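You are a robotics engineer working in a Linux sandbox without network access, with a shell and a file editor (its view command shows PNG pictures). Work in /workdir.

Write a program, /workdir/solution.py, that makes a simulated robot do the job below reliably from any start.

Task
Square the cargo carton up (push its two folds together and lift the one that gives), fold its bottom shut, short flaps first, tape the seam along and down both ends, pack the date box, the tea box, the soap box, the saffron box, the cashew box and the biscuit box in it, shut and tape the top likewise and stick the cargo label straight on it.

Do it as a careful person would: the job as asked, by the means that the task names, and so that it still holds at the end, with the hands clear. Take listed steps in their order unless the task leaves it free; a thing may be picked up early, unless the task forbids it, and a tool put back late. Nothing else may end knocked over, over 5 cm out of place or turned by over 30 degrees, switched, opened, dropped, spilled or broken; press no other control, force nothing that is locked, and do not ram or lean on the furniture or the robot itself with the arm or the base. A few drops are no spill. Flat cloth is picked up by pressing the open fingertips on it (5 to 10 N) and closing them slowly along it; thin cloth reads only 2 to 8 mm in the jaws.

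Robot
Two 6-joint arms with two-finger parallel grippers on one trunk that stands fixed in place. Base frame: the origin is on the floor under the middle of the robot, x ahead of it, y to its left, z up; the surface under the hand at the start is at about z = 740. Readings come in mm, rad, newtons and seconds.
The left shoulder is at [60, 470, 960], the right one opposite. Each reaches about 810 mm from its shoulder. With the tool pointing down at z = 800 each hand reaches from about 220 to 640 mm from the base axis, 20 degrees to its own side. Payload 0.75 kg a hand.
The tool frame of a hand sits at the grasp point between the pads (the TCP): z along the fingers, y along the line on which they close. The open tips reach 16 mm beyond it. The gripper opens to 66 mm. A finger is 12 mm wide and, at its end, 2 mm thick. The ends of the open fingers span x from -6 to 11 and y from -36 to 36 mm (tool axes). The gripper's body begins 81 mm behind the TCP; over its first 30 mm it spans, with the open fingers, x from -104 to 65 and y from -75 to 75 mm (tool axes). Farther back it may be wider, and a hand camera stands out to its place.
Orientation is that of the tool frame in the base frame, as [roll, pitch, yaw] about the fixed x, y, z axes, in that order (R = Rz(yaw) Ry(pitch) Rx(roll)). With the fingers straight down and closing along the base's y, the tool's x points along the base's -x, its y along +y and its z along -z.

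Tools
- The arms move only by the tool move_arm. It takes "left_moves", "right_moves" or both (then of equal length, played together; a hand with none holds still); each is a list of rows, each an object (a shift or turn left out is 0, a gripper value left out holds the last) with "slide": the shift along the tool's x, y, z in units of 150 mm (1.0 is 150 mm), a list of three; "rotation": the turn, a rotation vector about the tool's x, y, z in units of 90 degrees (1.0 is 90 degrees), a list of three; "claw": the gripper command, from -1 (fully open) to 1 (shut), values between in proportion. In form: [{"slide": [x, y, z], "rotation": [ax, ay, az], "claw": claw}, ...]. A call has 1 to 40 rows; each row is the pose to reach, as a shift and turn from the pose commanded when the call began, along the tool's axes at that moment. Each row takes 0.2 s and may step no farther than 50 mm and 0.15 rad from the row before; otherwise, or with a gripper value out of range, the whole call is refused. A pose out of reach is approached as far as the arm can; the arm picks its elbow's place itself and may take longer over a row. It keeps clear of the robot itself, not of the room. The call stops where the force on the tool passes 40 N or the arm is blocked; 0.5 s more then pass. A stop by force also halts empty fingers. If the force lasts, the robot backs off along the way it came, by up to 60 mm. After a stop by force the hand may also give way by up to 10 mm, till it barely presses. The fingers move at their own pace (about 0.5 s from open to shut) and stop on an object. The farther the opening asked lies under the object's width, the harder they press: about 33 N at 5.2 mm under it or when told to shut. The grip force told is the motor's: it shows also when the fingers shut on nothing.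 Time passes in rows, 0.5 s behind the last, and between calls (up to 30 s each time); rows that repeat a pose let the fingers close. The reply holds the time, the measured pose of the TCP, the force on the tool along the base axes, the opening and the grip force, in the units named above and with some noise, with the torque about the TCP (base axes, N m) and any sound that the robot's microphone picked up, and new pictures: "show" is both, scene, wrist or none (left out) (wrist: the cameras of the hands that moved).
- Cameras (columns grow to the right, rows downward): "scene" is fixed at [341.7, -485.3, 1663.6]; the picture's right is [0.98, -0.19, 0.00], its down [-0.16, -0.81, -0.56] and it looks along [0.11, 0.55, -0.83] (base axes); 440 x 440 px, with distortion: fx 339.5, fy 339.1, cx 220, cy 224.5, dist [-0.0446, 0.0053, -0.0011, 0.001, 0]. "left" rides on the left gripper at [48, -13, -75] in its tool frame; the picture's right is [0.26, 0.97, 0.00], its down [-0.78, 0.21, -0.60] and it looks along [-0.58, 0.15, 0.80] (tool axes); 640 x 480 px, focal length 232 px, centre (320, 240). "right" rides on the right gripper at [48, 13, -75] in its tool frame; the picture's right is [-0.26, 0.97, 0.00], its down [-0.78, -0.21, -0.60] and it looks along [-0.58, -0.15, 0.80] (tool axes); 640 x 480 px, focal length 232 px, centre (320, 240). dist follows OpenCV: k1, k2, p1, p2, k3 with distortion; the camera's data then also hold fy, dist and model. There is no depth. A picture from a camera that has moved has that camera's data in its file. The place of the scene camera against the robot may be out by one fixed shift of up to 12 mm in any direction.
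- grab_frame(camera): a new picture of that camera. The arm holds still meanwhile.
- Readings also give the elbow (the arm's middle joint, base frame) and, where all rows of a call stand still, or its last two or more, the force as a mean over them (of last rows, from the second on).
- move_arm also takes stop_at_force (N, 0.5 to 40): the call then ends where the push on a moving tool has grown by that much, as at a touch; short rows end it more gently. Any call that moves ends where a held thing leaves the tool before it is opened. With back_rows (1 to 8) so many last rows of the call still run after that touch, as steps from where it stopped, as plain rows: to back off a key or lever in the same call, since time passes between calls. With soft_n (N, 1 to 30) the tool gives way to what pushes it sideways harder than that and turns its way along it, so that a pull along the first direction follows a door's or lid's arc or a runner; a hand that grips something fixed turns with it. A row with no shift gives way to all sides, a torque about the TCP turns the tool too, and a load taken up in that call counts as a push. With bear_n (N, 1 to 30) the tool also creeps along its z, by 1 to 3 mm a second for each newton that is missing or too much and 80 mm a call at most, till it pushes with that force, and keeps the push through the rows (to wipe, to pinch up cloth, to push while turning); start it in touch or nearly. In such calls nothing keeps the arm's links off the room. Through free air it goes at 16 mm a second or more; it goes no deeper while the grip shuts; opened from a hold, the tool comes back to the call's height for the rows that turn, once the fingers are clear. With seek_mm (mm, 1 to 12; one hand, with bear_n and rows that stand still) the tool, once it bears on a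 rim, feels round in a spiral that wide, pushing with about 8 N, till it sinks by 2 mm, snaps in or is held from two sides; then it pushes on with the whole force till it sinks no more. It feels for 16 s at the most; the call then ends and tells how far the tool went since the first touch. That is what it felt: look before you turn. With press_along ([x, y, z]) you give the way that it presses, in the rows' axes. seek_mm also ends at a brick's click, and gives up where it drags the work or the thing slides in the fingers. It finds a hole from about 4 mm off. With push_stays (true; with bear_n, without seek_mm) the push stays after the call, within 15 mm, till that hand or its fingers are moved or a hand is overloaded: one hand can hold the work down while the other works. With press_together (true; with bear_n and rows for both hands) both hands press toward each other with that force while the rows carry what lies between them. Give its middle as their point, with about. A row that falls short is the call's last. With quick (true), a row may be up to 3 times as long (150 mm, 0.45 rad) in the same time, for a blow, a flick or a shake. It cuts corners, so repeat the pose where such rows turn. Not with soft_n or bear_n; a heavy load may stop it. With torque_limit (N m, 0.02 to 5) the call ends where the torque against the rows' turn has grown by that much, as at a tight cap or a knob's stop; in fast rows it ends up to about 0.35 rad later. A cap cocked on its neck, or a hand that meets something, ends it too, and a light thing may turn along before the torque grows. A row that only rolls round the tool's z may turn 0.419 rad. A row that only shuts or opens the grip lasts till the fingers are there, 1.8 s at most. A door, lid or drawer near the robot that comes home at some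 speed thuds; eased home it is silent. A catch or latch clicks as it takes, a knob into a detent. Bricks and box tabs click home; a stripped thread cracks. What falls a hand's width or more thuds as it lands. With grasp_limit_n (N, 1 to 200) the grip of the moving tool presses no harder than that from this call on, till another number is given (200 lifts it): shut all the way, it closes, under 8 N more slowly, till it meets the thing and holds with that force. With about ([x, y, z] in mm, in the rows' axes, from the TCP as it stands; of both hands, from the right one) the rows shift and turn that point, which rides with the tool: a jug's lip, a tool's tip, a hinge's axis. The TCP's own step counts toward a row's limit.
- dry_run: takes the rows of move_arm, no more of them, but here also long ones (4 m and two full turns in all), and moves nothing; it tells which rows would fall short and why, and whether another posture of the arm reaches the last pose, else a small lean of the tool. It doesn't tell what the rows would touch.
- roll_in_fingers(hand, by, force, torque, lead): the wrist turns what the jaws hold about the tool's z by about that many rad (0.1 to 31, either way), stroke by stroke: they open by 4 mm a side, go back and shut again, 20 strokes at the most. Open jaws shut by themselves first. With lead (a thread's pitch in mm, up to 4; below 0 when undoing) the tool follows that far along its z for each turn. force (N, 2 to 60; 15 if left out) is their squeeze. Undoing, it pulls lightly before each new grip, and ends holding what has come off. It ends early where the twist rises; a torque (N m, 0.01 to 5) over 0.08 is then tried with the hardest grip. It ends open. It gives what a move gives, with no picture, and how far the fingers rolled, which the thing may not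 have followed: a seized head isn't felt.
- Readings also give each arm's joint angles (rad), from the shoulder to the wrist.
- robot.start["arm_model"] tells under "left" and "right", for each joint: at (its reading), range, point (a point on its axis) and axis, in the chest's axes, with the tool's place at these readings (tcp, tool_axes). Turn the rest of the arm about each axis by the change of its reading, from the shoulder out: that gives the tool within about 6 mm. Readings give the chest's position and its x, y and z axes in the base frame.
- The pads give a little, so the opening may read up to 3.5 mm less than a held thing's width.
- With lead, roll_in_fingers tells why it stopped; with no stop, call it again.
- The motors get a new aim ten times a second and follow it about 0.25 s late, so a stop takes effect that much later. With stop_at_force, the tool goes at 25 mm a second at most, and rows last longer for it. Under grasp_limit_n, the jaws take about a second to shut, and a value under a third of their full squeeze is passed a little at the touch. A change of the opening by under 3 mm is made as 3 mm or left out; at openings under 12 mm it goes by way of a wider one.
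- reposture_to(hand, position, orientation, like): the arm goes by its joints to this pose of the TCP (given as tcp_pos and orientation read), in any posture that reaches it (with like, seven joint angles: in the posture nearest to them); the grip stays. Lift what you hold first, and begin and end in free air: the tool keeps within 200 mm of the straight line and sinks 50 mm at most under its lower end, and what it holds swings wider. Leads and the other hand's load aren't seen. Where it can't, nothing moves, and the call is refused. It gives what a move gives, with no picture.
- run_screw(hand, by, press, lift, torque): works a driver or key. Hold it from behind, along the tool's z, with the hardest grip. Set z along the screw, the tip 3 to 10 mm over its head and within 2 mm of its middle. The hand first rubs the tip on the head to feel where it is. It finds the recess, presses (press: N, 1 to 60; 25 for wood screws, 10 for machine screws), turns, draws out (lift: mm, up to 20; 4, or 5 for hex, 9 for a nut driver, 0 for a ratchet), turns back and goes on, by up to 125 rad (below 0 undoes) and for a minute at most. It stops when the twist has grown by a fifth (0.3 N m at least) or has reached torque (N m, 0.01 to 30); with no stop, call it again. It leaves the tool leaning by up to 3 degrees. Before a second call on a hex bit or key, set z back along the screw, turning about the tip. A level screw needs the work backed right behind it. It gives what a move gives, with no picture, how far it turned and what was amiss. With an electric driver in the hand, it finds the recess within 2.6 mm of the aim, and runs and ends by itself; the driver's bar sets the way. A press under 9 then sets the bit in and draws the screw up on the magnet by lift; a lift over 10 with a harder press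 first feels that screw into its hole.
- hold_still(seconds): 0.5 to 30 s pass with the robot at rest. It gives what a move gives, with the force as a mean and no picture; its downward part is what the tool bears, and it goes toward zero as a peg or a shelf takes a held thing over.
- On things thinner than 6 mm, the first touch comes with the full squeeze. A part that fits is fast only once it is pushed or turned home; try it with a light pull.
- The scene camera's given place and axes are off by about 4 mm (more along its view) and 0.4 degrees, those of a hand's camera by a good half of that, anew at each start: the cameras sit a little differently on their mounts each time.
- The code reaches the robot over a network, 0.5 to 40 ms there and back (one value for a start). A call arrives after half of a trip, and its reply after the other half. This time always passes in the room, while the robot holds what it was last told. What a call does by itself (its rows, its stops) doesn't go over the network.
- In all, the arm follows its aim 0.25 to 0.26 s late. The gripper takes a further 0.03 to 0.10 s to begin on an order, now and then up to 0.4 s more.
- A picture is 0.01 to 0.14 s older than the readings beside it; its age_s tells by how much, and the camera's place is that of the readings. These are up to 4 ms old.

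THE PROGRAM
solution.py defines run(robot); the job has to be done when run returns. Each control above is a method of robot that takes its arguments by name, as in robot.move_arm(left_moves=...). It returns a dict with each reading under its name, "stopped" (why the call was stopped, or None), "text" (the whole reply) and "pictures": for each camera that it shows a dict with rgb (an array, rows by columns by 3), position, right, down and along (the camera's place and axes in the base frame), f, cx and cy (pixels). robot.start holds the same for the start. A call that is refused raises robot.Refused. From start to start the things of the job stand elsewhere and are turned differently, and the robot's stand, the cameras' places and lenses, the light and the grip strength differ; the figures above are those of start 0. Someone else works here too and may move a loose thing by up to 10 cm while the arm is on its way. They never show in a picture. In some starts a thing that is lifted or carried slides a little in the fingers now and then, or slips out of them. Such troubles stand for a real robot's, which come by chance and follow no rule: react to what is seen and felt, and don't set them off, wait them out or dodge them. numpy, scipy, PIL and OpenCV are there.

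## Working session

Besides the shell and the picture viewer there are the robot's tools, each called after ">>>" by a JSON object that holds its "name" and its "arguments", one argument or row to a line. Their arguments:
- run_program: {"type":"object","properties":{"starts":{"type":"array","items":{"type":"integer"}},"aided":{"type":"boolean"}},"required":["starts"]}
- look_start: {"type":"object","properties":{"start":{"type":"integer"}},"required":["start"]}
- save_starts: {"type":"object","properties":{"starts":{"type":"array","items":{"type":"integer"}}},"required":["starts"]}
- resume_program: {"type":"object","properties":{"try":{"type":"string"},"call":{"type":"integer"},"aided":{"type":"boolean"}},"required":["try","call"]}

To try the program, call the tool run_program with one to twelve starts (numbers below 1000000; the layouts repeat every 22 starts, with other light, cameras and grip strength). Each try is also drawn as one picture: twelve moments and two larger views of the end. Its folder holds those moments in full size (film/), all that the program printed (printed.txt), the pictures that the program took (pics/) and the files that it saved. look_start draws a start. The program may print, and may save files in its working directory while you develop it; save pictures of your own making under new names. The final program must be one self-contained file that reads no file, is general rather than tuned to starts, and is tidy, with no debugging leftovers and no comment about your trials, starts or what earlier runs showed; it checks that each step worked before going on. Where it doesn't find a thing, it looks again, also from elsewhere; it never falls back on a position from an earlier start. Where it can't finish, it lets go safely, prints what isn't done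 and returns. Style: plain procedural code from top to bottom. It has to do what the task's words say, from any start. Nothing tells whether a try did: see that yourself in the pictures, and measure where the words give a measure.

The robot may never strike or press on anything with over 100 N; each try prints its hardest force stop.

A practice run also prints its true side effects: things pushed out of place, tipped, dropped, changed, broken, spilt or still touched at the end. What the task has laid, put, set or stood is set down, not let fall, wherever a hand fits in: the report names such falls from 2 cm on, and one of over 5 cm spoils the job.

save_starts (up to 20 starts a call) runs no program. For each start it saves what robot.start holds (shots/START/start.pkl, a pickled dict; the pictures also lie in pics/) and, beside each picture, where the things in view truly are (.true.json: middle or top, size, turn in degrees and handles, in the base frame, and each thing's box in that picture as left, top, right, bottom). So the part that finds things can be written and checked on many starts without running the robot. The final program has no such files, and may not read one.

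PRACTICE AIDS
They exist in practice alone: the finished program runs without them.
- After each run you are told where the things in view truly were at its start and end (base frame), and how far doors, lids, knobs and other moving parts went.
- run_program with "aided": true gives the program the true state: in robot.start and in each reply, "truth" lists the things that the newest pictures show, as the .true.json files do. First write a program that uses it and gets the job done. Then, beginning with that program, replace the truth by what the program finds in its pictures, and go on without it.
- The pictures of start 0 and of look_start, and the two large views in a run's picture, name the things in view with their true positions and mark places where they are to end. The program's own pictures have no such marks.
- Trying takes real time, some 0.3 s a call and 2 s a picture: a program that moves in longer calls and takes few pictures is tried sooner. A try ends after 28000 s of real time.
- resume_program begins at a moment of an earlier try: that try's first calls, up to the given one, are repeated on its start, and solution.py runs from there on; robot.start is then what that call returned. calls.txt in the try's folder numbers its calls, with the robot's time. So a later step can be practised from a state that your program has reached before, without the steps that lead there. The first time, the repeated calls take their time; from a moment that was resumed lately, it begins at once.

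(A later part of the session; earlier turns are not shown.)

```bash
cd /workdir/dev; cat kin.py mot.py world.py
```

```text
import math
import numpy as np
from scipy.spatial.transform import Rotation as Rot
HANDS = ('left', 'right')
SIDE = {'left': -1.0, 'right': 1.0}
SHOULDER = {'left': np.array([60., 470., 960.]), 'right': np.array([60., -470., 960.])}
UPPER = np.array([59.55, 0., 300.]); FORE = 300.0; HAND = 199.7
LIMITS = np.array([[-3.05, 3.05], [-1.81, 1.22], [0.2, 3.1], [-3.05, 3.05], [-1.83, 2.19], [-3.05, 3.05]])
def unit(v):
    v = np.asarray(v, float); return v / np.linalg.norm(v)
def rx(a):
    c, s = math.cos(a), math.sin(a); return np.array([[1, 0, 0], [0, c, -s], [0, s, c]])
def ry(a):
    c, s = math.cos(a), math.sin(a); return np.array([[c, 0, s], [0, 1, 0], [-s, 0, c]])
def rz(a):
    c, s = math.cos(a), math.sin(a); return np.array([[c, -s, 0], [s, c, 0], [0, 0, 1]])
def rotvec(v): return Rot.from_rotvec(v).as_matrix()
def logrot(R): return Rot.from_matrix(R).as_rotvec()
def rpy(o): return Rot.from_euler('xyz', o).as_matrix()
def wrap(a): return (a + math.pi) % (2 * math.pi) - math.pi
def frame(z, x):
    z = unit(z); x = np.asarray(x, float); x = unit(x - z * (x @ z)); return np.column_stack([x, np.cross(z, x), z])
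def chain(h, q):
    s = SIDE[h]; A = rz(s * q[0]); e = SHOULDER[h] + A @ ry(q[1]) @ UPPER
    B = A @ ry(q[1] + q[2]); w = e + B[:, 2] * FORE
    R = B @ rz(s * q[3]) @ ry(q[4]) @ rz(s * q[5])
    return e, w, w + R[:, 2] * HAND, R
def fk(h, q): return chain(h, q)[2:]
def ik_all(h, p, R):
    s = SIDE[h]; w = np.asarray(p, float) - R[:, 2] * HAND - SHOULDER[h]
    a = np.linalg.norm(UPPER); d = np.linalg.norm(w)
    c = (d * d - a * a - FORE ** 2) / (2 * a * FORE)
    if abs(c) > 1: return []
    bend = math.acos(c); off = math.atan2(UPPER[0], UPPER[2])
    lean = math.atan2(math.hypot(w[0], w[1]), w[2]) - math.atan2(FORE * math.sin(bend), a + FORE * c)
    q0, q1, q2 = s * math.atan2(w[1], w[0]), lean - off, bend + off
    M = (rz(s * q0) @ ry(q1 + q2)).T @ R; out = []
    for f in (1, -1):
        q = np.array([q0, q1, q2, s * math.atan2(f * M[1, 2], f * M[0, 2]), f * math.acos(max(-1, min(1, M[2, 2]))), s * math.atan2(f * M[2, 1], -f * M[2, 0])])
        if np.all(q >= LIMITS[:, 0]) and np.all(q <= LIMITS[:, 1]): out.append(q)
    return out
def ik(h, p, R, near=None):
    qs = ik_all(h, p, R)
    if not qs: return None
    if near is None: near = np.array([0, 0, 0, 0, 1, 0])
    return min(qs, key=lambda q: np.abs(q - near)[3:].sum())
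def jacobian(h, q):
    s = SIDE[h]; e, w, p, R = chain(h, q); A = rz(s * q[0]); B = A @ ry(q[1] + q[2])
    axes = [s * A[:, 2], A[:, 1], A[:, 1], s * B[:, 2], (B @ rz(s * q[3]))[:, 1], s * R[:, 2]]
    return np.column_stack([np.r_[np.cross(a, p - o) / 1000, a] for a, o in zip(axes, (SHOULDER[h], SHOULDER[h], e, w, w, w))])
import pickle, time, sys
from PIL import Image
np.set_printoptions(precision=1, suppress=True, linewidth=200)
S = {}
LOG = []; GUN = {}
STIFF = np.array([90., 250., 220., 70., 70., 30.])
def joints(h, r=None):
    return np.delete(np.array((r or S['last'])[h + '_joint angles'], float), 2)
def read_pose(h):
    r = S['last']; return np.array(r[h + '_tcp_pos'], float), rpy(r[h + '_orientation'])
def pose(h): return true_pose(h, joints(h), *read_pose(h))
def force(h): return np.array(S['last'][h + '_wrist_force'], float)
def gap(h): return S['last'][h + '_finger_gap']
def resync(h):
    S['cmd'][h] = read_pose(h); S['aim'][h] = pose(h) + (np.zeros(3),); S['q'][h] = joints(h) + CAL[h][:6]; S['v'][h] = np.zeros(6)
def init(robot, resume=None):
    S.update(robot=robot, last=robot.start, n=0, cmd={}, aim={}, q={}, v={})
    if resume:
        import glob
        L = pickle.load(open(glob.glob('/workdir/runs/%s*/log.pkl' % resume[0])[0], 'rb')); e = [e for e in L if e['n'] == resume[1]][-1]
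        for k in ('cmd', 'aim', 'q', 'n', 'v'): S[k] = e[k]
        CAL.update(e['cal']); GUN.update(e.get('gun', {})); LOAD.update(e.get('load', {}))
        S['last'] = [x for x in L if x['n'] <= resume[1] and 'clock' in x][-1]
        return
    C = pickle.load(open('/workdir/dev/cal.pkl', 'rb')).get(tuple(robot.start['left_tcp_pos']))
    if C: CAL.update(C)
    for h in HANDS: resync(h)
    S['n'] = -1; note(robot.start, 'start')
def note(r, tag=''):
    S['n'] += 1
    e = {k: v for k, v in r.items() if k != 'pictures'}
    e['cams'] = {c: dict(p) for c, p in r.get('pictures', {}).items()}
    for k in ('cmd', 'aim', 'q', 'v'): e[k] = dict(S[k])
    e['n'] = S['n']; e['tag'] = tag; e['cal'] = dict(CAL); e['gun'] = dict(GUN); e['load'] = dict(LOAD)
    if 'clock' not in e:
        for h in HANDS: e[h + '_joint angles'] = S['last'][h + '_joint angles']
    LOG.append(e)
def save():
    pickle.dump(LOG, open('log.pkl', 'wb'))
def grab(cam, tag=''):
    r = S['robot'].grab_frame(camera=cam); note(r, tag); S['last']['truth'] = r.get('truth', []); return r
STD = ('mean force', 'stops so far', 'stopped in row', 'tcp_pos', 'orientation', 'wrist_force', 'moment', 'finger_gap', 'finger_force', 'joint angles', 'elbow', 'joints allow', 'chest', 'clock')
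def claw_for(mm): return float(np.clip(1 - mm / 33.0, -1, 1))
LOAD = {}
def feed(h, q, aim):
    w = np.r_[aim[2] if len(aim) > 2 else np.zeros(3), 0, 0, 0]
    if h in LOAD:
        f = np.array([0, 0, LOAD[h][1]]); w = w + np.r_[f, np.cross(aim[1] @ LOAD[h][0] / 1000, f)]
    return jacobian(h, q).T @ w / STIFF
def play(paths, gaps=None, tag='', go_on=4, **kw):
    n = max(len(v) for v in paths.values()); gaps = gaps or {}
    for a in range(0, n, 40):
        args = {}
        for h, path in paths.items():
            p0, R0 = S['cmd'][h]; rows = []
            for i in range(a, min(n, a + 40)):
                aim = path[min(i, len(path) - 1)]
                q = aim[3] if len(aim) > 3 else ik(h, *aim[:2], S['q'][h]); aim = aim[:3]
                if q is None: raise RuntimeError('UNREACHABLE %s %s %d %s' % (h, tag, i, aim[0]))
                if np.abs(q - S['q'][h]).max() > 0.5: print('JUMP', h, tag, i, np.degrees(q), np.degrees(S['q'][h]))
                S['q'][h] = q; p, R = fk(h, q - CAL[h][:6] + S['v'].get(h, 0) + feed(h, q, aim))
                row = {'slide': list(R0.T @ (p - p0) / 150), 'rotation': list(logrot(R0.T @ R) / (math.pi / 2))}
                if gaps.get(h) is not None: row['claw'] = claw_for(gaps[h][min(i, len(gaps[h]) - 1)] if isinstance(gaps[h], list) else gaps[h])
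                rows.append(row)
            args[h + '_moves'] = rows; S['cmd'][h] = (p, R); S['aim'][h] = aim
        k = dict(kw)
        if a + 40 < n: k.pop('show', None)
        r = S['last'] = S['robot'].move_arm(**args, **k)
        extra = [l for l in r['text'].split('\n') if l and not any(s in l for s in STD)]
        if r['stopped'] or any('out of reach' in l for l in extra) or 'bear_n' in kw or 'soft_n' in kw:
            for h in paths: resync(h)
        note(r, tag)
        if extra or r['stopped']: print(S['n'], tag, '!!', r['stopped'], extra)
        if r['stopped'] and 'left the tool' in r['stopped'] and go_on:
            i = a + int(r['stopped'].split('row ')[1].split()[0]) - 1
            return play({h: v[min(i, len(v) - 1):] for h, v in paths.items()}, {h: g[min(i, len(g) - 1):] if isinstance(g, list) else g for h, g in gaps.items()}, tag, go_on - 1, **kw)
        if r['stopped']: break
    return r
def seg(a, b, step=30, turn=0.12):
    (p0, R0), (p, R) = a[:2], b[:2]; p = np.array(p, float); rv = logrot(R0.T @ R)
    f0, f = (np.array(x[2], float) if len(x) > 2 else np.zeros(3) for x in (a, b))
    n = max(1, int(math.ceil(max(np.linalg.norm(p - p0) / step, np.linalg.norm(rv) / turn, np.linalg.norm(f - f0) / 2))))
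    return [(p0 + (p - p0) * i / n, R0 @ rotvec(rv * i / n), f0 + (f - f0) * i / n) for i in range(1, n + 1)]
def both(pts, gaps=None, step=20, turn=0.1, **kw):
    """pts: list of {hand: pose}; the hands pass each of them together"""
    cur = {h: S['aim'][h] for h in pts[0]}; paths = {h: [] for h in cur}
    for w in pts:
        w = {**cur, **w}; n = max(len(seg(cur[h], w[h], step, turn)) for h in cur)
        for h in cur:
            (p0, R0), (p, R) = cur[h][:2], w[h][:2]; f0, f = (np.array(x[2], float) if len(x) > 2 else np.zeros(3) for x in (cur[h], w[h])); rv = logrot(R0.T @ R)
            paths[h] += [(p0 + (p - p0) * i / n, R0 @ rotvec(rv * i / n), f0 + (f - f0) * i / n) for i in range(1, n + 1)]
        cur = w
    return play(paths, gaps, **kw)
def at(P, R, t, F=(0, 0, 0)): return np.asarray(P, float) - R @ np.asarray(t, float), R, np.asarray(F, float)
def poly(h, pts, step=30, turn=0.12):
    out = []; a = S['aim'][h]
    for b in pts: out += seg(a, b, step, turn); a = out[-1]
    return out
def jline(h, q0, q1, step=35, turn=0.13):
    n = 1
    while True:
        qs = [q0 + (q1 - q0) * i / n for i in range(n + 1)]; path = [fk(h, q) for q in qs]
        if all(np.linalg.norm(b[0] - a[0]) <= step and np.linalg.norm(logrot(a[1].T @ b[1])) <= turn for a, b in zip(path, path[1:])) and np.abs(q1 - q0).max() / n < 0.2:
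            return [(p, R, np.zeros(3), q) for (p, R), q in zip(path, qs)][1:]
        n += 1
def jpath(h, p, R, step=35, turn=0.13, near=None):
    q0 = S['q'][h]; q1 = ik(h, p, R, q0 if near is None else near); way = [q0, q1]
    if q1 is None: raise RuntimeError('no ik %s %s' % (h, p))
    b0, b1 = q0[4] - CAL[h][4], q1[4] - CAL[h][4]
    if b0 * b1 < 0:
        a, b = (q0 + (q1 - q0) * np.clip((b0 - np.sign(b0) * e) / (b0 - b1), 0, 1) for e in (0.17, -0.17))
        a[[3, 5]] = b[[3, 5]] = q0[[3, 5]] + (q1 - q0)[[3, 5]] * max(abs(b0) - 0.17, 1e-6) / (max(abs(b0) - 0.17, 1e-6) + max(abs(b1) - 0.17, 1e-6))
        m = (a + b) / 2; m[4] = CAL[h][4]; e = np.sign(b0) * 0.06 * np.eye(6)[4]
        way = [q0, a, m + e, m - e, b, q1]
    return [x for a, b in zip(way, way[1:]) for x in jline(h, a, b, step, turn)]
def goto(h, p, R, F=None, g=None, near=None, **kw): return play({h: jpath(h, np.array(p, float), R, near=near)}, {h: g}, **kw)
def line(h, p, R=None, F=(0, 0, 0), g=None, step=20, turn=0.1, **kw):
    return play({h: poly(h, [(p, S['aim'][h][1] if R is None else R, F)], step, turn)}, {h: g}, **kw)
def grip(h, g, rows=3, **kw): return play({h: [S['aim'][h]] * rows}, {h: g}, **kw)
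def tilted(az, tilt, roll=0.):
    """tool pointing down, leaned by tilt towards azimuth az (deg); roll about its axis"""
    return rz(math.radians(az)) @ ry(math.pi - math.radians(tilt)) @ rz(math.radians(roll))
def aim_cam(h, eye, target, roll, d=(-0.12, 0, 1)):
    m = np.array([48., 13 * SIDE[h], -75.]); eye = np.array(eye, float); z = unit(np.asarray(target, float) - eye)
    R = frame(z, [0, 0, -1] if abs(z[2]) < 0.9 else [-1, 0, 0]) @ rz(math.radians(roll)) @ frame(unit(d), [1, 0, 0]).T
    return eye - R @ m, R
def truth(name, r=None):
    for t in (r or S['last']).get('truth', []):
        if t['name'] == name: return t
def status(tag='', hands=HANDS):
    r = S['last']; o = '%d %s' % (S['n'], tag)
    for h in hands: o += ' |%s %s d%s F%s g%.0f' % (h[0], pose(h)[0].round().astype(int), (pose(h)[0] - S['aim'][h][0]).round().astype(int), force(h).round().astype(int), gap(h))
    a = ' '.join(''.join(w[0] for w in t['name'].split()[2:]) + '%.0f' % t['now'] for t in sorted(r.get('truth', []), key=lambda t: t['name'].split()[::-1]) if 'now' in t)
    c = truth('cargo carton')
    print(o, '|', a, c and (np.array(c['centre']).astype(int), c['yaw'], c['tilt']))
def quiet():
    sys.stdout = open('out.txt', 'w')
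def finish():
    import traceback
    if sys.exc_info()[0]: traceback.print_exc(file=sys.stdout)
    sys.stdout.flush(); save()

def trim(*hands, n=3, tol=1.0, **kw):
    for k in range(n):
        if all(np.linalg.norm(pose(h)[0] - S['aim'][h][0]) < tol and np.linalg.norm(logrot(pose(h)[1].T @ S['aim'][h][1])) < 0.01 * tol for h in hands): break
        for h in hands: S['v'][h] = np.clip(S['v'].get(h, 0) + 0.9 * (S['q'][h] - CAL[h][:6] - joints(h)), -0.07, 0.07)
        play({h: [S['aim'][h]] for h in hands}, **kw)
def swing(h, p, R, near=None, tag=''):
    q = ik(h, p, R, S['q'][h] if near is None else near)
    if q is None: raise RuntimeError('no ik %s %s' % (h, p))
    pc, Rc = fk(h, q - CAL[h][:6] + feed(h, q, (p, R)))
    r = S['last'] = S['robot'].reposture_to(hand=h, position=list(pc), orientation=list(Rot.from_matrix(Rc).as_euler('xyz')), like=list(np.insert(q - CAL[h][:6], 2, 0)))
    S['cmd'][h] = (pc, Rc); S['aim'][h] = (np.array(p, float), R, np.zeros(3)); S['q'][h] = q; S['v'][h] = np.zeros(6); note(r, tag)
    extra = [l for l in r['text'].split('\n') if l and not any(s in l for s in STD)]
    if extra or r['stopped']: print(S['n'], tag, '!!', r['stopped'], extra)
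    return r
def look(h, eye, target, tag='look', floor=775):
    c = []
    for d in ((-0.2, 0, 1),):
      for roll in range(-180, 180, 15):
        p, R = aim_cam(h, eye, target, roll, d=d); q = ik(h, p, R, S['q'][h])
        if q is None or abs(q[4]) < 0.25 or np.abs(q[3:]).max() > 2.9: continue
        if min((p + R @ np.array(t))[2] for t in ([0, 36, 16], [0, -36, 16], [-115, 0, -85], [0, 77, -81], [0, -77, -81], [65, 0, -68])) < floor: continue
        c.append((np.abs(q - S['q'][h]).sum() + 3 * (q[4] * S['q'][h][4] < 0), p, R, q))
    for s, p, R, q in sorted(c, key=lambda x: x[0])[:6]:
        try:
            if q[4] * S['q'][h][4] > 0: goto(h, p, R)
            else: swing(h, p, R)
            return grab(h, tag)
        except S['robot'].Refused as e: print('refused', e)
    print('no look', eye)
UP = np.array([0., 0., 1.])
ROOM = {'table': [(np.array([600., 0, TABLE - 50]), np.eye(3), np.array([500., 1000, 50]))], 'plinth': [(np.array([-15., 0, 733]), np.eye(3), np.array([200., 700, 100]))]}
def side_of(skew, k):
    """Wall k (0, 2: ends; 1, 3: long) in the carton's frame: middle of the card, outward way, half length, half height."""
    s = 1 if k < 2 else -1
    if k % 2: n, m = np.array([0., s, 0]), s * 85 * np.array([math.sin(skew), math.cos(skew), 0])
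    else: n, m = s * np.array([math.cos(skew), -math.sin(skew), 0]), np.array([s * 120., 0, 0])
    return m + 1.75 * n, n, (85, 120)[k % 2], (46.8, 50.8)[k % 2]
def carton_blocks(c, R, skew=0., up=(0, 0, 0, 0), down=(0, 0, 0, 0)):
    out = []
    for k in range(4):
        m, n, w, hz = side_of(skew, k); t = np.cross(UP, n)
        out.append((c + R @ m, R @ np.column_stack([n, t, UP]), np.array([1.75, w + 1.5, hz])))
        for s, a in ((1, up[k]), (-1, down[k])):
            d = s * math.cos(a) * UP - math.sin(a) * n
            out.append((c + R @ (m + s * hz * UP + 43 * d), R @ np.column_stack([np.cross(t, d), t, d]), np.array([1.75, w - 2, 43])))
    return out
def balls(h, q, opening):
    e, w, p, R = chain(h, q); g = opening / 2
    tool = [(0, y, -95, 23) for y in (-58, -29, 0, 29, 58)] + [(52, 13 * SIDE[h], -84, 21), (-68, 0, -102, 26), (-95, 0, -108, 28), (0, 0, -130, 34), (0, 0, -165, 34), (0, 0, -200, 36)]
    tool += [(x, s * (g + y), z, r) for s in (-1, 1) for x, y, z, r in ((2, 1, 11, 6), (2, 3, -4, 9), (1, 5, -22, 13), (8, 9, -44, 14), (-7, 9, -44, 14), (13, 12, -66, 16), (-13, 12, -66, 16))]
    tool = np.array(tool, float)
    return np.vstack([p + tool[:, :3] @ R.T, e + np.outer(np.linspace(0, 0.88, 8), w - e)]), np.r_[tool[:, 3], np.full(8, 38.)]
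def distances(P, blocks):
    c, R, s = (np.array(x) for x in zip(*blocks))
    d = np.abs(np.einsum('nbi,bij->nbj', P[:, None] - c, R)) - s
    return np.linalg.norm(np.maximum(d, 0), axis=2) + np.minimum(d.max(2), 0)
def clearance(h, q, opening=None, without=()):
    P, r = balls(h, q, gap(h) if opening is None else opening); o = HANDS[h == 'left']
    if h in HELD:
        p, R = fk(h, q); P, r = np.vstack([P, p + HELD[h][:, :3] @ R.T]), np.r_[r, HELD[h][:, 3]]
    Q, s = balls(o, S['q'][o], gap(o))
    if o in HELD:
        p, R = fk(o, S['q'][o]); Q, s = np.vstack([Q, p + HELD[o][:, :3] @ R.T]), np.r_[s, HELD[o][:, 3]]
    a = (distances(P, [b for k, v in ROOM.items() if k not in without for b in v]).min(1) - r).min()
    return min(a, (np.linalg.norm(P[:, None] - Q, axis=2) - r[:, None] - s).min() - 10)
HELD = {}
WEIGHT = np.array([1.5, 1.5, 1.2, 0.5, 0.7, 0.3])
def cross_wrist(h, q0, q1):
    b0, b1 = q0[4] - CAL[h][4], q1[4] - CAL[h][4]
    if b0 * b1 > 0: return [q1]
    a, b = (q0 + (q1 - q0) * np.clip((b0 - np.sign(b0) * e) / (b0 - b1), 0, 1) for e in (0.17, -0.17))
    u, v = max(abs(b0) - 0.17, 1e-6), max(abs(b1) - 0.17, 1e-6)
    a[[3, 5]] = b[[3, 5]] = (q0 + (q1 - q0) * u / (u + v))[[3, 5]]
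    m = (a + b) / 2; m[4] = CAL[h][4]; e = np.sign(b0) * 0.06 * np.eye(6)[4]
    return [a, m + e, m - e, b, q1]
def route(h, q1, opening=None, margin=30):
    q0 = S['q'][h]; rng = np.random.default_rng(0); ends = clearance(h, q0, opening), clearance(h, q1, opening); best = None
    for k in range(400):
        spread = min(0.15 + k / 150, 1.0)
        via = [] if k == 0 else [np.clip(q0 + (q1 - q0) * f + rng.normal(size=6) * spread * [0.4, 0.3, 0.4, 0.6, 0.5, 0.5] - [0, 0.4 * spread, 0, 0, 0, 0], LIMITS[:, 0] + 0.15, LIMITS[:, 1] - 0.15) for f in ((0.5,), (0.15, 0.85), (0.1,), (0.9,))[k % 4]]
        if any(abs(q[4] - CAL[h][4]) < 0.25 or q[2] < 0.5 or q[2] > 2.6 for q in via): continue
        way = [q0]
        for q in via + [q1]: way += cross_wrist(h, way[-1], q)
        path = [x for a, b in zip(way, way[1:]) for x in jline(h, a, b)]; worst = 0
        for x in path:
            near = [np.abs((x[3] - q) * WEIGHT).sum() * 50 for q in (q0, q1)]
            worst = min(worst, clearance(h, x[3], opening) - min(margin, ends[0] - 3 + near[0], ends[1] - 3 + near[1]))
            if best and worst * 10 - len(path) < best[0]: break
        else: best = (worst * 10 - len(path), path, worst)
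        if best[2] == 0 and (k == 0 or k > 30): break
    if best[2] < 0: print('route', h, 'short by %.0f' % -best[2], np.round(ends))
    return best[1]
def travel(h, p, R, F=None, g=None, near=None, **kw):
    q = ik(h, p, R, S['q'][h] if near is None else near)
    if q is None: raise RuntimeError('no ik %s %s' % (h, p))
    S['v'][h] = np.zeros(6)
    return play({h: route(h, q, None if g is None else max(g, gap(h)))}, {h: g}, **kw)
def truth_carton(up='bottom'):
    """standing carton from the truth: centre, axes, skew, upper flap angles"""
    T = {}
    for e in LOG + [S['last']]: T.update({t['name']: t for t in e.get('truth', [])})
    c = T['cargo carton']; yaw = math.radians(c['yaw']); th = math.radians([T[n]['now'] for n in T if n.endswith(('left wall', 'right wall'))][0])
    return T
BOX = {}
def from_truth(R0, end='bottom'):
    T = {}
    for e in LOG[-6:] + [S['last']]: T.update({t['name'][13:]: t for t in e.get('truth', []) if t['name'].startswith('cargo carton')})
    a = math.radians(T['']['yaw']); th = [T[n]['now'] if 'back' not in n else 180 - T[n]['now'] for n in T if n.endswith('wall')][0]
    a += math.pi * round(wrap(math.atan2(R0[1, 0], R0[0, 0]) - a) / math.pi); B = rz(a); sk = math.radians(90 - th) * (1 if end == 'bottom' else -1)
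    o = np.array(T['']['centre']); k = 1 if (o - BOX['c']) @ B[:, 1] > 0 else 3
    BOX.update(c=o - B @ side_of(sk, k)[0], R=B, sk=sk); ROOM['carton'] = carton_blocks(BOX['c'], B, sk, np.radians(BOX.get('up', [0, 0, 0, 0])))
    print('carton', BOX['c'], '%.1f %.1f' % (math.degrees(a), math.degrees(sk)))
def on_flap(k, phi, r, along=0., off=0.):
    m, n, w, hz = side_of(BOX['sk'], k); a = math.radians(phi); d = math.cos(a) * UP - math.sin(a) * n; o = math.sin(a) * UP + math.cos(a) * n
    return BOX['c'] + BOX['R'] @ (m + hz * UP + r * d + (1.75 + off) * o + along * np.array([k % 2, 1 - k % 2, 0])), BOX['R'] @ o
```

```bash
cd /workdir/dev; cat gun.py steps.py e33.py
```

```text
def gs(tag=''):
    g=truth('red tape gun'); r=S['last']
    ex=[t for t in r.get('truth',[]) if 'tape' in t['name'] and 'gun' not in t['name']]
    ro=pose('right')[0]+pose('right')[1]@GUN['p'] if GUN else 0
    print(S['n'],tag,'roller',np.round(ro),'d',(pose('right')[0]-S['aim']['right'][0]).round(1),'F',force('right'),'gap',gap('right'),g and (g['centre'],g['yaw'],g['tilt'],g['handles']),ex)
def gun_pose(P,az,phi,F=(0,0,0)):
    t=rz(math.radians(az))[:,0]; z=np.array([0,0,1.]); f=math.radians(phi)
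    h=math.cos(f)*t+math.sin(f)*z; u=-math.sin(f)*t+math.cos(f)*z
    G=np.column_stack([-h,u,np.cross(-h,u)]); R=G@GUN['R'].T
    return at(P,R,GUN['p'],F)
def gun_balls(): HELD['right']=np.array([np.r_[GUN['p']+GUN['R']@(np.array(x[:3])-[230.4,-35,0]),x[3]] for x in ((230,-35,0,28),(200,-10,0,35),(125,26,0,60),(40,0,0,20),(-50,0,0,20))])
def lane(s,phi,F,off=0,y=0):
    """s: along the tape; 0 = far top edge, negative down the far wall; corners take 19 mm"""
    c,B=BOX['c'],BOX['R']; az=math.degrees(math.atan2(B[1,0],B[0,0])); L=247; q=19
    if s<0: P,a=[-123.5,y,52.5+s],-90
    elif s<q: P,a=[-123.5,y,52.5],-90+90*s/q
    elif s<q+L: P,a=[-123.5+s-q,y,52.5],0
    elif s<2*q+L: P,a=[123.5,y,52.5],90*(s-q-L)/q
    else: P,a=[123.5,y,52.5-(s-2*q-L)],90
    n=B@[math.sin(math.radians(a)),0,math.cos(math.radians(a))]
    return gun_pose(c+B@P+(12+off)*n,az,phi,-F*n)
def names(): return sorted(set(t['name'] for t in S['last'].get('truth',[]) if not t['name'].endswith(('flap','wall','box'))))
def gp(x,z,phi,fx=0,fz=0,y=0):
    c,B=BOX['c'],BOX['R']; return gun_pose(c+B@[x,y,52.5+z],math.degrees(math.atan2(B[1,0],B[0,0])),phi,B@[fx,0,fz])
def gst(tag=''):
    p,R=pose('right'); c,B=BOX['c'],BOX['R']; ro=B.T@(p+R@GUN['p']-c)-[0,0,52.5]; G=B.T@R@GUN['R']; g=truth('red tape gun'); k=truth('cargo carton'); t=''
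    if g:
        gx=unit(np.array(g['centre'])-g['handles'][0]); t='handle %s'%(B.T@(np.array(g['handles'][0])-(p+R@(GUN['p']-GUN['R']@[230.4,-35,0])))).round()
    print(S['n'],tag,'roller',ro.round(),'phi %.0f lean %.0f'%(math.degrees(math.atan2(-G[2,0],-G[0,0])),math.degrees(-G[1,0])),'F',(B.T@force('right')).round(),'gap',gap('right'),t,k and (k['centre'],k['yaw'],k['tilt']),' '.join(''.join(w[0] for w in t['name'].split()[2:]) + '%.0f' % t['now'] for t in S['last'].get('truth', []) if 'flap' in t['name']))
def gm(*pts,step=6,tag='g',cam=True):
    play({'right':poly('right',[gp(*p) for p in pts],step)},show='scene',tag=tag); gst(str(pts[-1]))
    if cam: grab('left',tag)
def peek(h,eye,target,tag='g'):
    best=None
    for roll in range(-180,180,15):
        p,R=aim_cam(h,eye,target,roll); q=ik(h,p,R,S['q'][h])
        if q is None or abs(q[4])<0.3 or np.abs(q[3:]).max()>2.9: continue
        cl=clearance(h,q)
        if cl<12: continue
        s=np.abs((q-S['q'][h])*WEIGHT).sum()
        if best is None or s<best[0]: best=(s,p,R)
    if best is None: print('no peek',eye); return
    travel(h,*best[1:]); return grab(h,tag)
def lean(a, b, roll=0.):
    """Tool whose top leans a degrees to the carton's +x and b degrees to its +y; at roll 0 the tool's x runs along the carton's."""
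    z = rx(-math.radians(b)) @ ry(math.radians(a)) @ -UP
    return BOX['R'] @ rx(-math.radians(b)) @ ry(math.radians(a)) @ np.diag([1., -1, -1]) @ rz(math.radians(roll))
def local(x, y, z): return BOX['c'] + BOX['R'] @ [x, y, 52.5 + z]
def truth_box(end='bottom'):
    T = {}
    for e in LOG[-4:] + [S['last']]: T.update({t['name'][13:]: t for t in e.get('truth', []) if t['name'].startswith('cargo carton')})
    w = [n for n in T if n.endswith('wall')][0]; th = T[w]['now'] if 'back' not in w else 180 - T[w]['now']
    sk = math.radians(90 - th) * (1 if end == 'bottom' else -1); ins = T.get('inside'); ref = T.get('') or T.get('back wall')
    a = math.radians((T.get('') or ins)['yaw']); a += math.pi * round(wrap(math.atan2(BOX['R'][1, 0], BOX['R'][0, 0]) - a) / math.pi); B = rz(a)
    o = np.array(ref['centre']); k = 1 if (o - BOX['c']) @ B[:, 1] > 0 else 3
    BOX.update(c=o - B @ side_of(sk, k)[0], R=B, sk=sk); ROOM['carton'] = carton_blocks(BOX['c'], B, sk, np.radians(BOX.get('up', [0, 0, 0, 0])))
    print('carton', BOX['c'], '%.1f %.1f' % (math.degrees(a), math.degrees(sk)))
def see(end='bottom'):
    grab('scene', 'f')
    if 'DRY' in globals(): ROOM['carton'] = carton_blocks(BOX['c'], BOX['R'], 0, np.radians(BOX.get('up', [0, 0, 0, 0])))
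    else: truth_box(end)
def fold_gap(th): return float(np.interp(th, [45, 85], [36, 0]))
def near_tip(th, F=0., off=0.):
    P, o = on_flap(0, th, np.interp(th, [50, 90], [60, 54]), 0, off)
    return at(P, rz(-BOX['sk']) @ lean(np.interp(th, [0, 70], [30, 45]), -10, np.interp(th, [40, 95], [90, 10])), [2, -fold_gap(th) / 2, 16], -F * o)
def far_tip(th, F=0., off=0.):
    P, o = on_flap(2, th, np.interp(th, [50, 90], [60, 44]), np.interp(th, [40, 90], [0, -8]), off)
    return at(P, rz(-BOX['sk']) @ lean(np.interp(th, [0, 50, 90], [-20, -30, -40]), 20, np.interp(th, [35, 85], [-90, 0])), [2, -fold_gap(th) / 2, 16], -F * o)
def straddle(x, y, z, lam, w, F=0., side=0.): return at(local(x, y, z), lean(42, lam, 180), [2, w / 2, 16], BOX['R'] @ [0, side, -F])
def right_long(ps, F=0., off=0., side=0.):
    P, o = on_flap(1, ps, np.interp(ps, [0, 30, 90], [66, 60, 52]), 30, off)
    return at(P, lean(-8, np.interp(ps, [0, 90], [34, 30])), [2, 34, 16], -F * o + side * BOX['R'][:, 1])
def left_long(ps, F=0., off=0.):
    P, o = on_flap(3, ps, np.interp(ps, [0, 30, 90], [66, 62, 58]), 25, off)
    return at(P, lean(15, -32), [2, 0, 16], -F * o)
def wait(t):
    S['last'] = S['robot'].hold_still(seconds=t); note(S['last'])
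def close_flaps():
    for h, (p, R, F) in (('left', near_tip(0, off=15)), ('right', far_tip(0, off=15))): travel(h, p + [0, 0, 42], R, g=36)
    trim('left', 'right', n=1)
    both([{'left': near_tip(0, 0, 15), 'right': far_tip(0, 0, 15)}], step=12)
    trim('left', 'right', n=1, show='both', tag='f'); status(); sk = BOX['sk']
    both([{'left': near_tip(0, 0, 3), 'right': far_tip(0, 0, 3)}], step=8)
    for ths in (range(0, 15, 2), range(16, 31, 3), range(32, 61, 4), range(64, 101, 4)):
        path = {h: [] for h in HANDS}
        for th in ths:
            BOX['sk'] = sk * np.interp(th, [4, 28], [1, 0]); path['left'].append(near_tip(th, min(th / 2, 8))); path['right'].append(far_tip(th, min(th / 2, 8)))
        play(path, {h: [fold_gap(th) for th in ths] for h in HANDS}, show='both', tag='f'); status('%d' % th)
def close_long():
    p, R, F = S['aim']['left']
    play({'left': poly('left', [(p + [0, 0, 25], R), (local(115, 0, 100), R)], 12)}, {'left': 44}); BOX['up'] = [50, 0, 95, 0]; see()
    travel('left', *straddle(140, -64, 75, 0, 44))
    line('left', *straddle(135, -64, 70, 0, 44)); trim('left', n=1, show='both', tag='f'); status('over')
    play({'left': poly('left', [straddle(96, -64, 40, 0, 44), straddle(90, -66, 15, 0, 44, 8), straddle(88, -68, -10, 0, 44, 10)], 6)}, show='both', tag='f'); status('down')
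    for lams in (range(0, 25, 4), range(28, 51, 4)):
        ws = [np.interp(l, [0, 20, 48], [36, 20, 10]) for l in lams]
        play({'left': [straddle(88, np.interp(l, [0, 20], [-71, -80]), np.interp(l, [20, 48], [-10, -7]), l, w, 11) for l, w in zip(lams, ws)]}, {'left': ws}, show='both', tag='f'); status('%d' % lams[-1])
    p, R, F = S['aim']['right']; q = right_long(0, off=15)
    play({'right': poly('right', [(p + BOX['R'] @ [0, 10, 15], R), (local(-75, 30, 70), R), (local(-45, 70, 125), lean(-12, 25)), (q[0] + [0, 0, 55], q[1])], 15)}); BOX['up'] = [90, 0, 90, 42]; see()
    line('right', *right_long(0, off=15), g=66, step=12); trim('right', n=1, show='both', tag='f'); status('at')
    line('right', *right_long(0, 0, 3))
    for pss in (range(0, 37, 3), range(39, 61, 3), range(63, 91, 3)):
        Fs = [np.interp(ps, [0, 14, 78, 90], [0, 9, 11, 22]) for ps in pss]; lams = [np.interp(ps, [36, 60], [48, 22]) for ps in pss]; ws = [np.interp(ps, [40, 70], [10, 16]) for ps in pss]
        play({'right': [right_long(ps, F) for ps, F in zip(pss, Fs)], 'left': [straddle(88, -80, -7, l, w, np.interp(ps, [50, 80], [11, 3]), F * math.cos(math.radians(ps))) for ps, F, l, w in zip(pss, Fs, lams, ws)]}, {'left': ws}, show='both', tag='f'); status('%d' % pss[-1])
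    close_rest()
def close_rest():
    p, R, F = S['aim']['left']
    for d in (12, 50, 100): line('left', p - R[:, 2] * d + BOX['R'] @ [0, -min(d / 4, 4), 0], R, g=34, step=10, show='both', tag='f'); status('out')
    BOX['up'] = [90, 90, 90, 22]; see(); travel('left', *left_long(22, off=20), g=0); trim('left', n=1); line('left', *left_long(22, off=3))
    for pss in (range(22, 55, 4), range(58, 91, 4)):
        Fs = [np.interp(ps, [22, 34, 78, 90], [0, 9, 10, 16]) for ps in pss]
        play({'left': [left_long(ps, F) for ps, F in zip(pss, Fs)], 'right': [right_long(90, 22, 0, -F * math.cos(math.radians(ps))) for ps, F in zip(pss, Fs)]}, show='both', tag='f'); status('%d' % pss[-1])
    wait(15)
    both([{'left': left_long(ps, 3), 'right': right_long(ps, 3)} for ps in (85, 70, 55)] + [{'left': left_long(45, 0, 40), 'right': right_long(45, 0, 40)}], step=10, show='both', tag='f'); status('free')
def gun_grasp(H, yaw):
    G = rz(yaw); return np.array(H, float) + G @ [35, 0, -2], G @ tilted(0, 42, 180)
def pick_gun(H, yaw):
    p, R = gun_grasp(H, yaw)
    travel('right', p - R[:, 2] * 40 + [0, 0, 50], R, g=44); line('right', p - R[:, 2] * 20 + [0, 0, 22]); trim('right', n=1); line('right', p + [0, 0, 4], step=8); trim('right', n=1, show='both', tag='g'); status('at gun')
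    grip('right', 0, 4); Rg = tilted(0, 54.4, 180)
    GUN.update(R=Rg.T, p=np.array([-25., 0, -31]) + Rg.T @ np.array([230.4, -35, 0])); LOAD['right'] = (Rg.T @ np.array([75., 10, 0]), 4.)
    line('right', p + [0, 0, 24], step=5); line('right', p + [0, 0, 180], step=12, show='both', tag='g'); gun_balls()
def hold_both(z, F=0.): return at(local(88, 0, z), lean(35, 0, 180), [4, 0, 16], [0, 0, -F])
def side_press(z, F=0.): return at(local(10, -58, z), lean(15, -32), [2, 0, 16], [0, 0, -F])
def tape():
    travel('left', *hold_both(75), g=66); trim('left', n=1)
    travel('right', *gp(-165, -5, 78)); trim('right', n=2, show='both', tag='g'); gst('far')
    play({'left': poly('left', [hold_both(42), hold_both(34, 14), hold_both(0, 20), hold_both(0, 24)], 6)}, show='both', tag='g'); status('held')
    gm((-150, -55, 80), cam=False); trim('right', n=1); gm((-135.5, -55, 80), (-135.5, -55, 80, 6), (-135.5, 0, 76, 6), cam=False)
    gm((-133, 24, 74), (-112, 24, 74), (-110, 12, 74), (-110, 12, 74, 0, -7), cam=False)
    gm((15, 12, 80, 0, -7), cam=False)
    p, R, F = S['aim']['left']; play({'left': poly('left', [hold_both(3), hold_both(20), (local(150, -60, 70), R)], 10)})
    BOX['up'] = [90] * 4; see(); travel('left', *at(local(-10, -130, 60), lean(15, -32), [2, 0, 16]), g=0)
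    near_end()
LAG = np.zeros(3)
def roller():
    p, R = pose('right'); return BOX['R'].T @ (p + R @ GUN['p'] - BOX['c']) - [0, 0, 52.5]
def roll_to(x, z, phi, fx=0, fz=0, fix='', step=6, n=2):
    for k in range(n + 1):
        play({'right': poly('right', [gp(x + LAG[0], z + LAG[2], phi, fx, fz, LAG[1])], step)}, show='scene', tag='g')
        e = (np.array([x, 0, z]) - roller()) * [a in fix for a in 'xyz']; gst('%s lag %s' % ((x, z, phi, fx, fz), LAG.round()))
        LAG[:] += 0.8 * e
        if np.abs(e).max() < 3: break
def near_end():
    roll_to(60, 12, 78, 0, -13, 'xy', n=0); roll_to(100, 12, 76, 0, -13, 'xy', n=0); roll_to(108, 12, 76, 0, -13, 'xy', n=0)
    play({'left': poly('left', [side_press(30), side_press(0), side_press(0, 20)], 10)}, show='both', tag='g'); status('side')
    roll_to(110, 12, 58, 0, -12, 'xy', n=0); roll_to(112, 12, 40, 0, -11, 'xy', n=0); x = 112
    for k in range(12):
        x += 5; roll_to(x, 12, 38, 0, -11, 'y', n=0, step=3)
        if roller()[2] < -2: break
    x0 = x; roll_to(x - 4, -8, 38, -7, -6, 'y', n=0, step=3)
    roll_to(x - 4, -45, 38, -7, -6, 'yz', n=0, step=4); roll_to(x - 4, -55, 38, -7, -6, 'yz', n=0, step=4)
    for phi in (46, 54, 62, 70): roll_to(x - 4 + max(0, phi - 47) / 2, -55, phi, -7, -4, n=0)
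    roll_to(165, -70, 75, n=0); roll_to(200, -70, 75, n=0); roll_to(200, -20, 75, n=0)
    play({'left': poly('left', [side_press(2), side_press(30), (local(20, -130, 70), lean(15, -32))], 10)})
    travel('right', *gp(0, 50, 75, 0, 0, 200))
    peek('left', local(235, -60, 70), local(100, 0, -10)); peek('left', local(-130, -110, 130), local(-100, 0, 0))
def run(robot):
    init(robot,('060',104)); quiet()
    try:
        BOX.update(c=np.array([396.3,-39,876.]),R=rz(math.radians(147)),sk=0.,up=[90]*4); see(); gun_balls()
        ROOM['feeder']=[(np.array([320,-290,778.]),rz(math.radians(-11)),np.array([90,60,38.]))]
        near_end()
    finally: finish()
```

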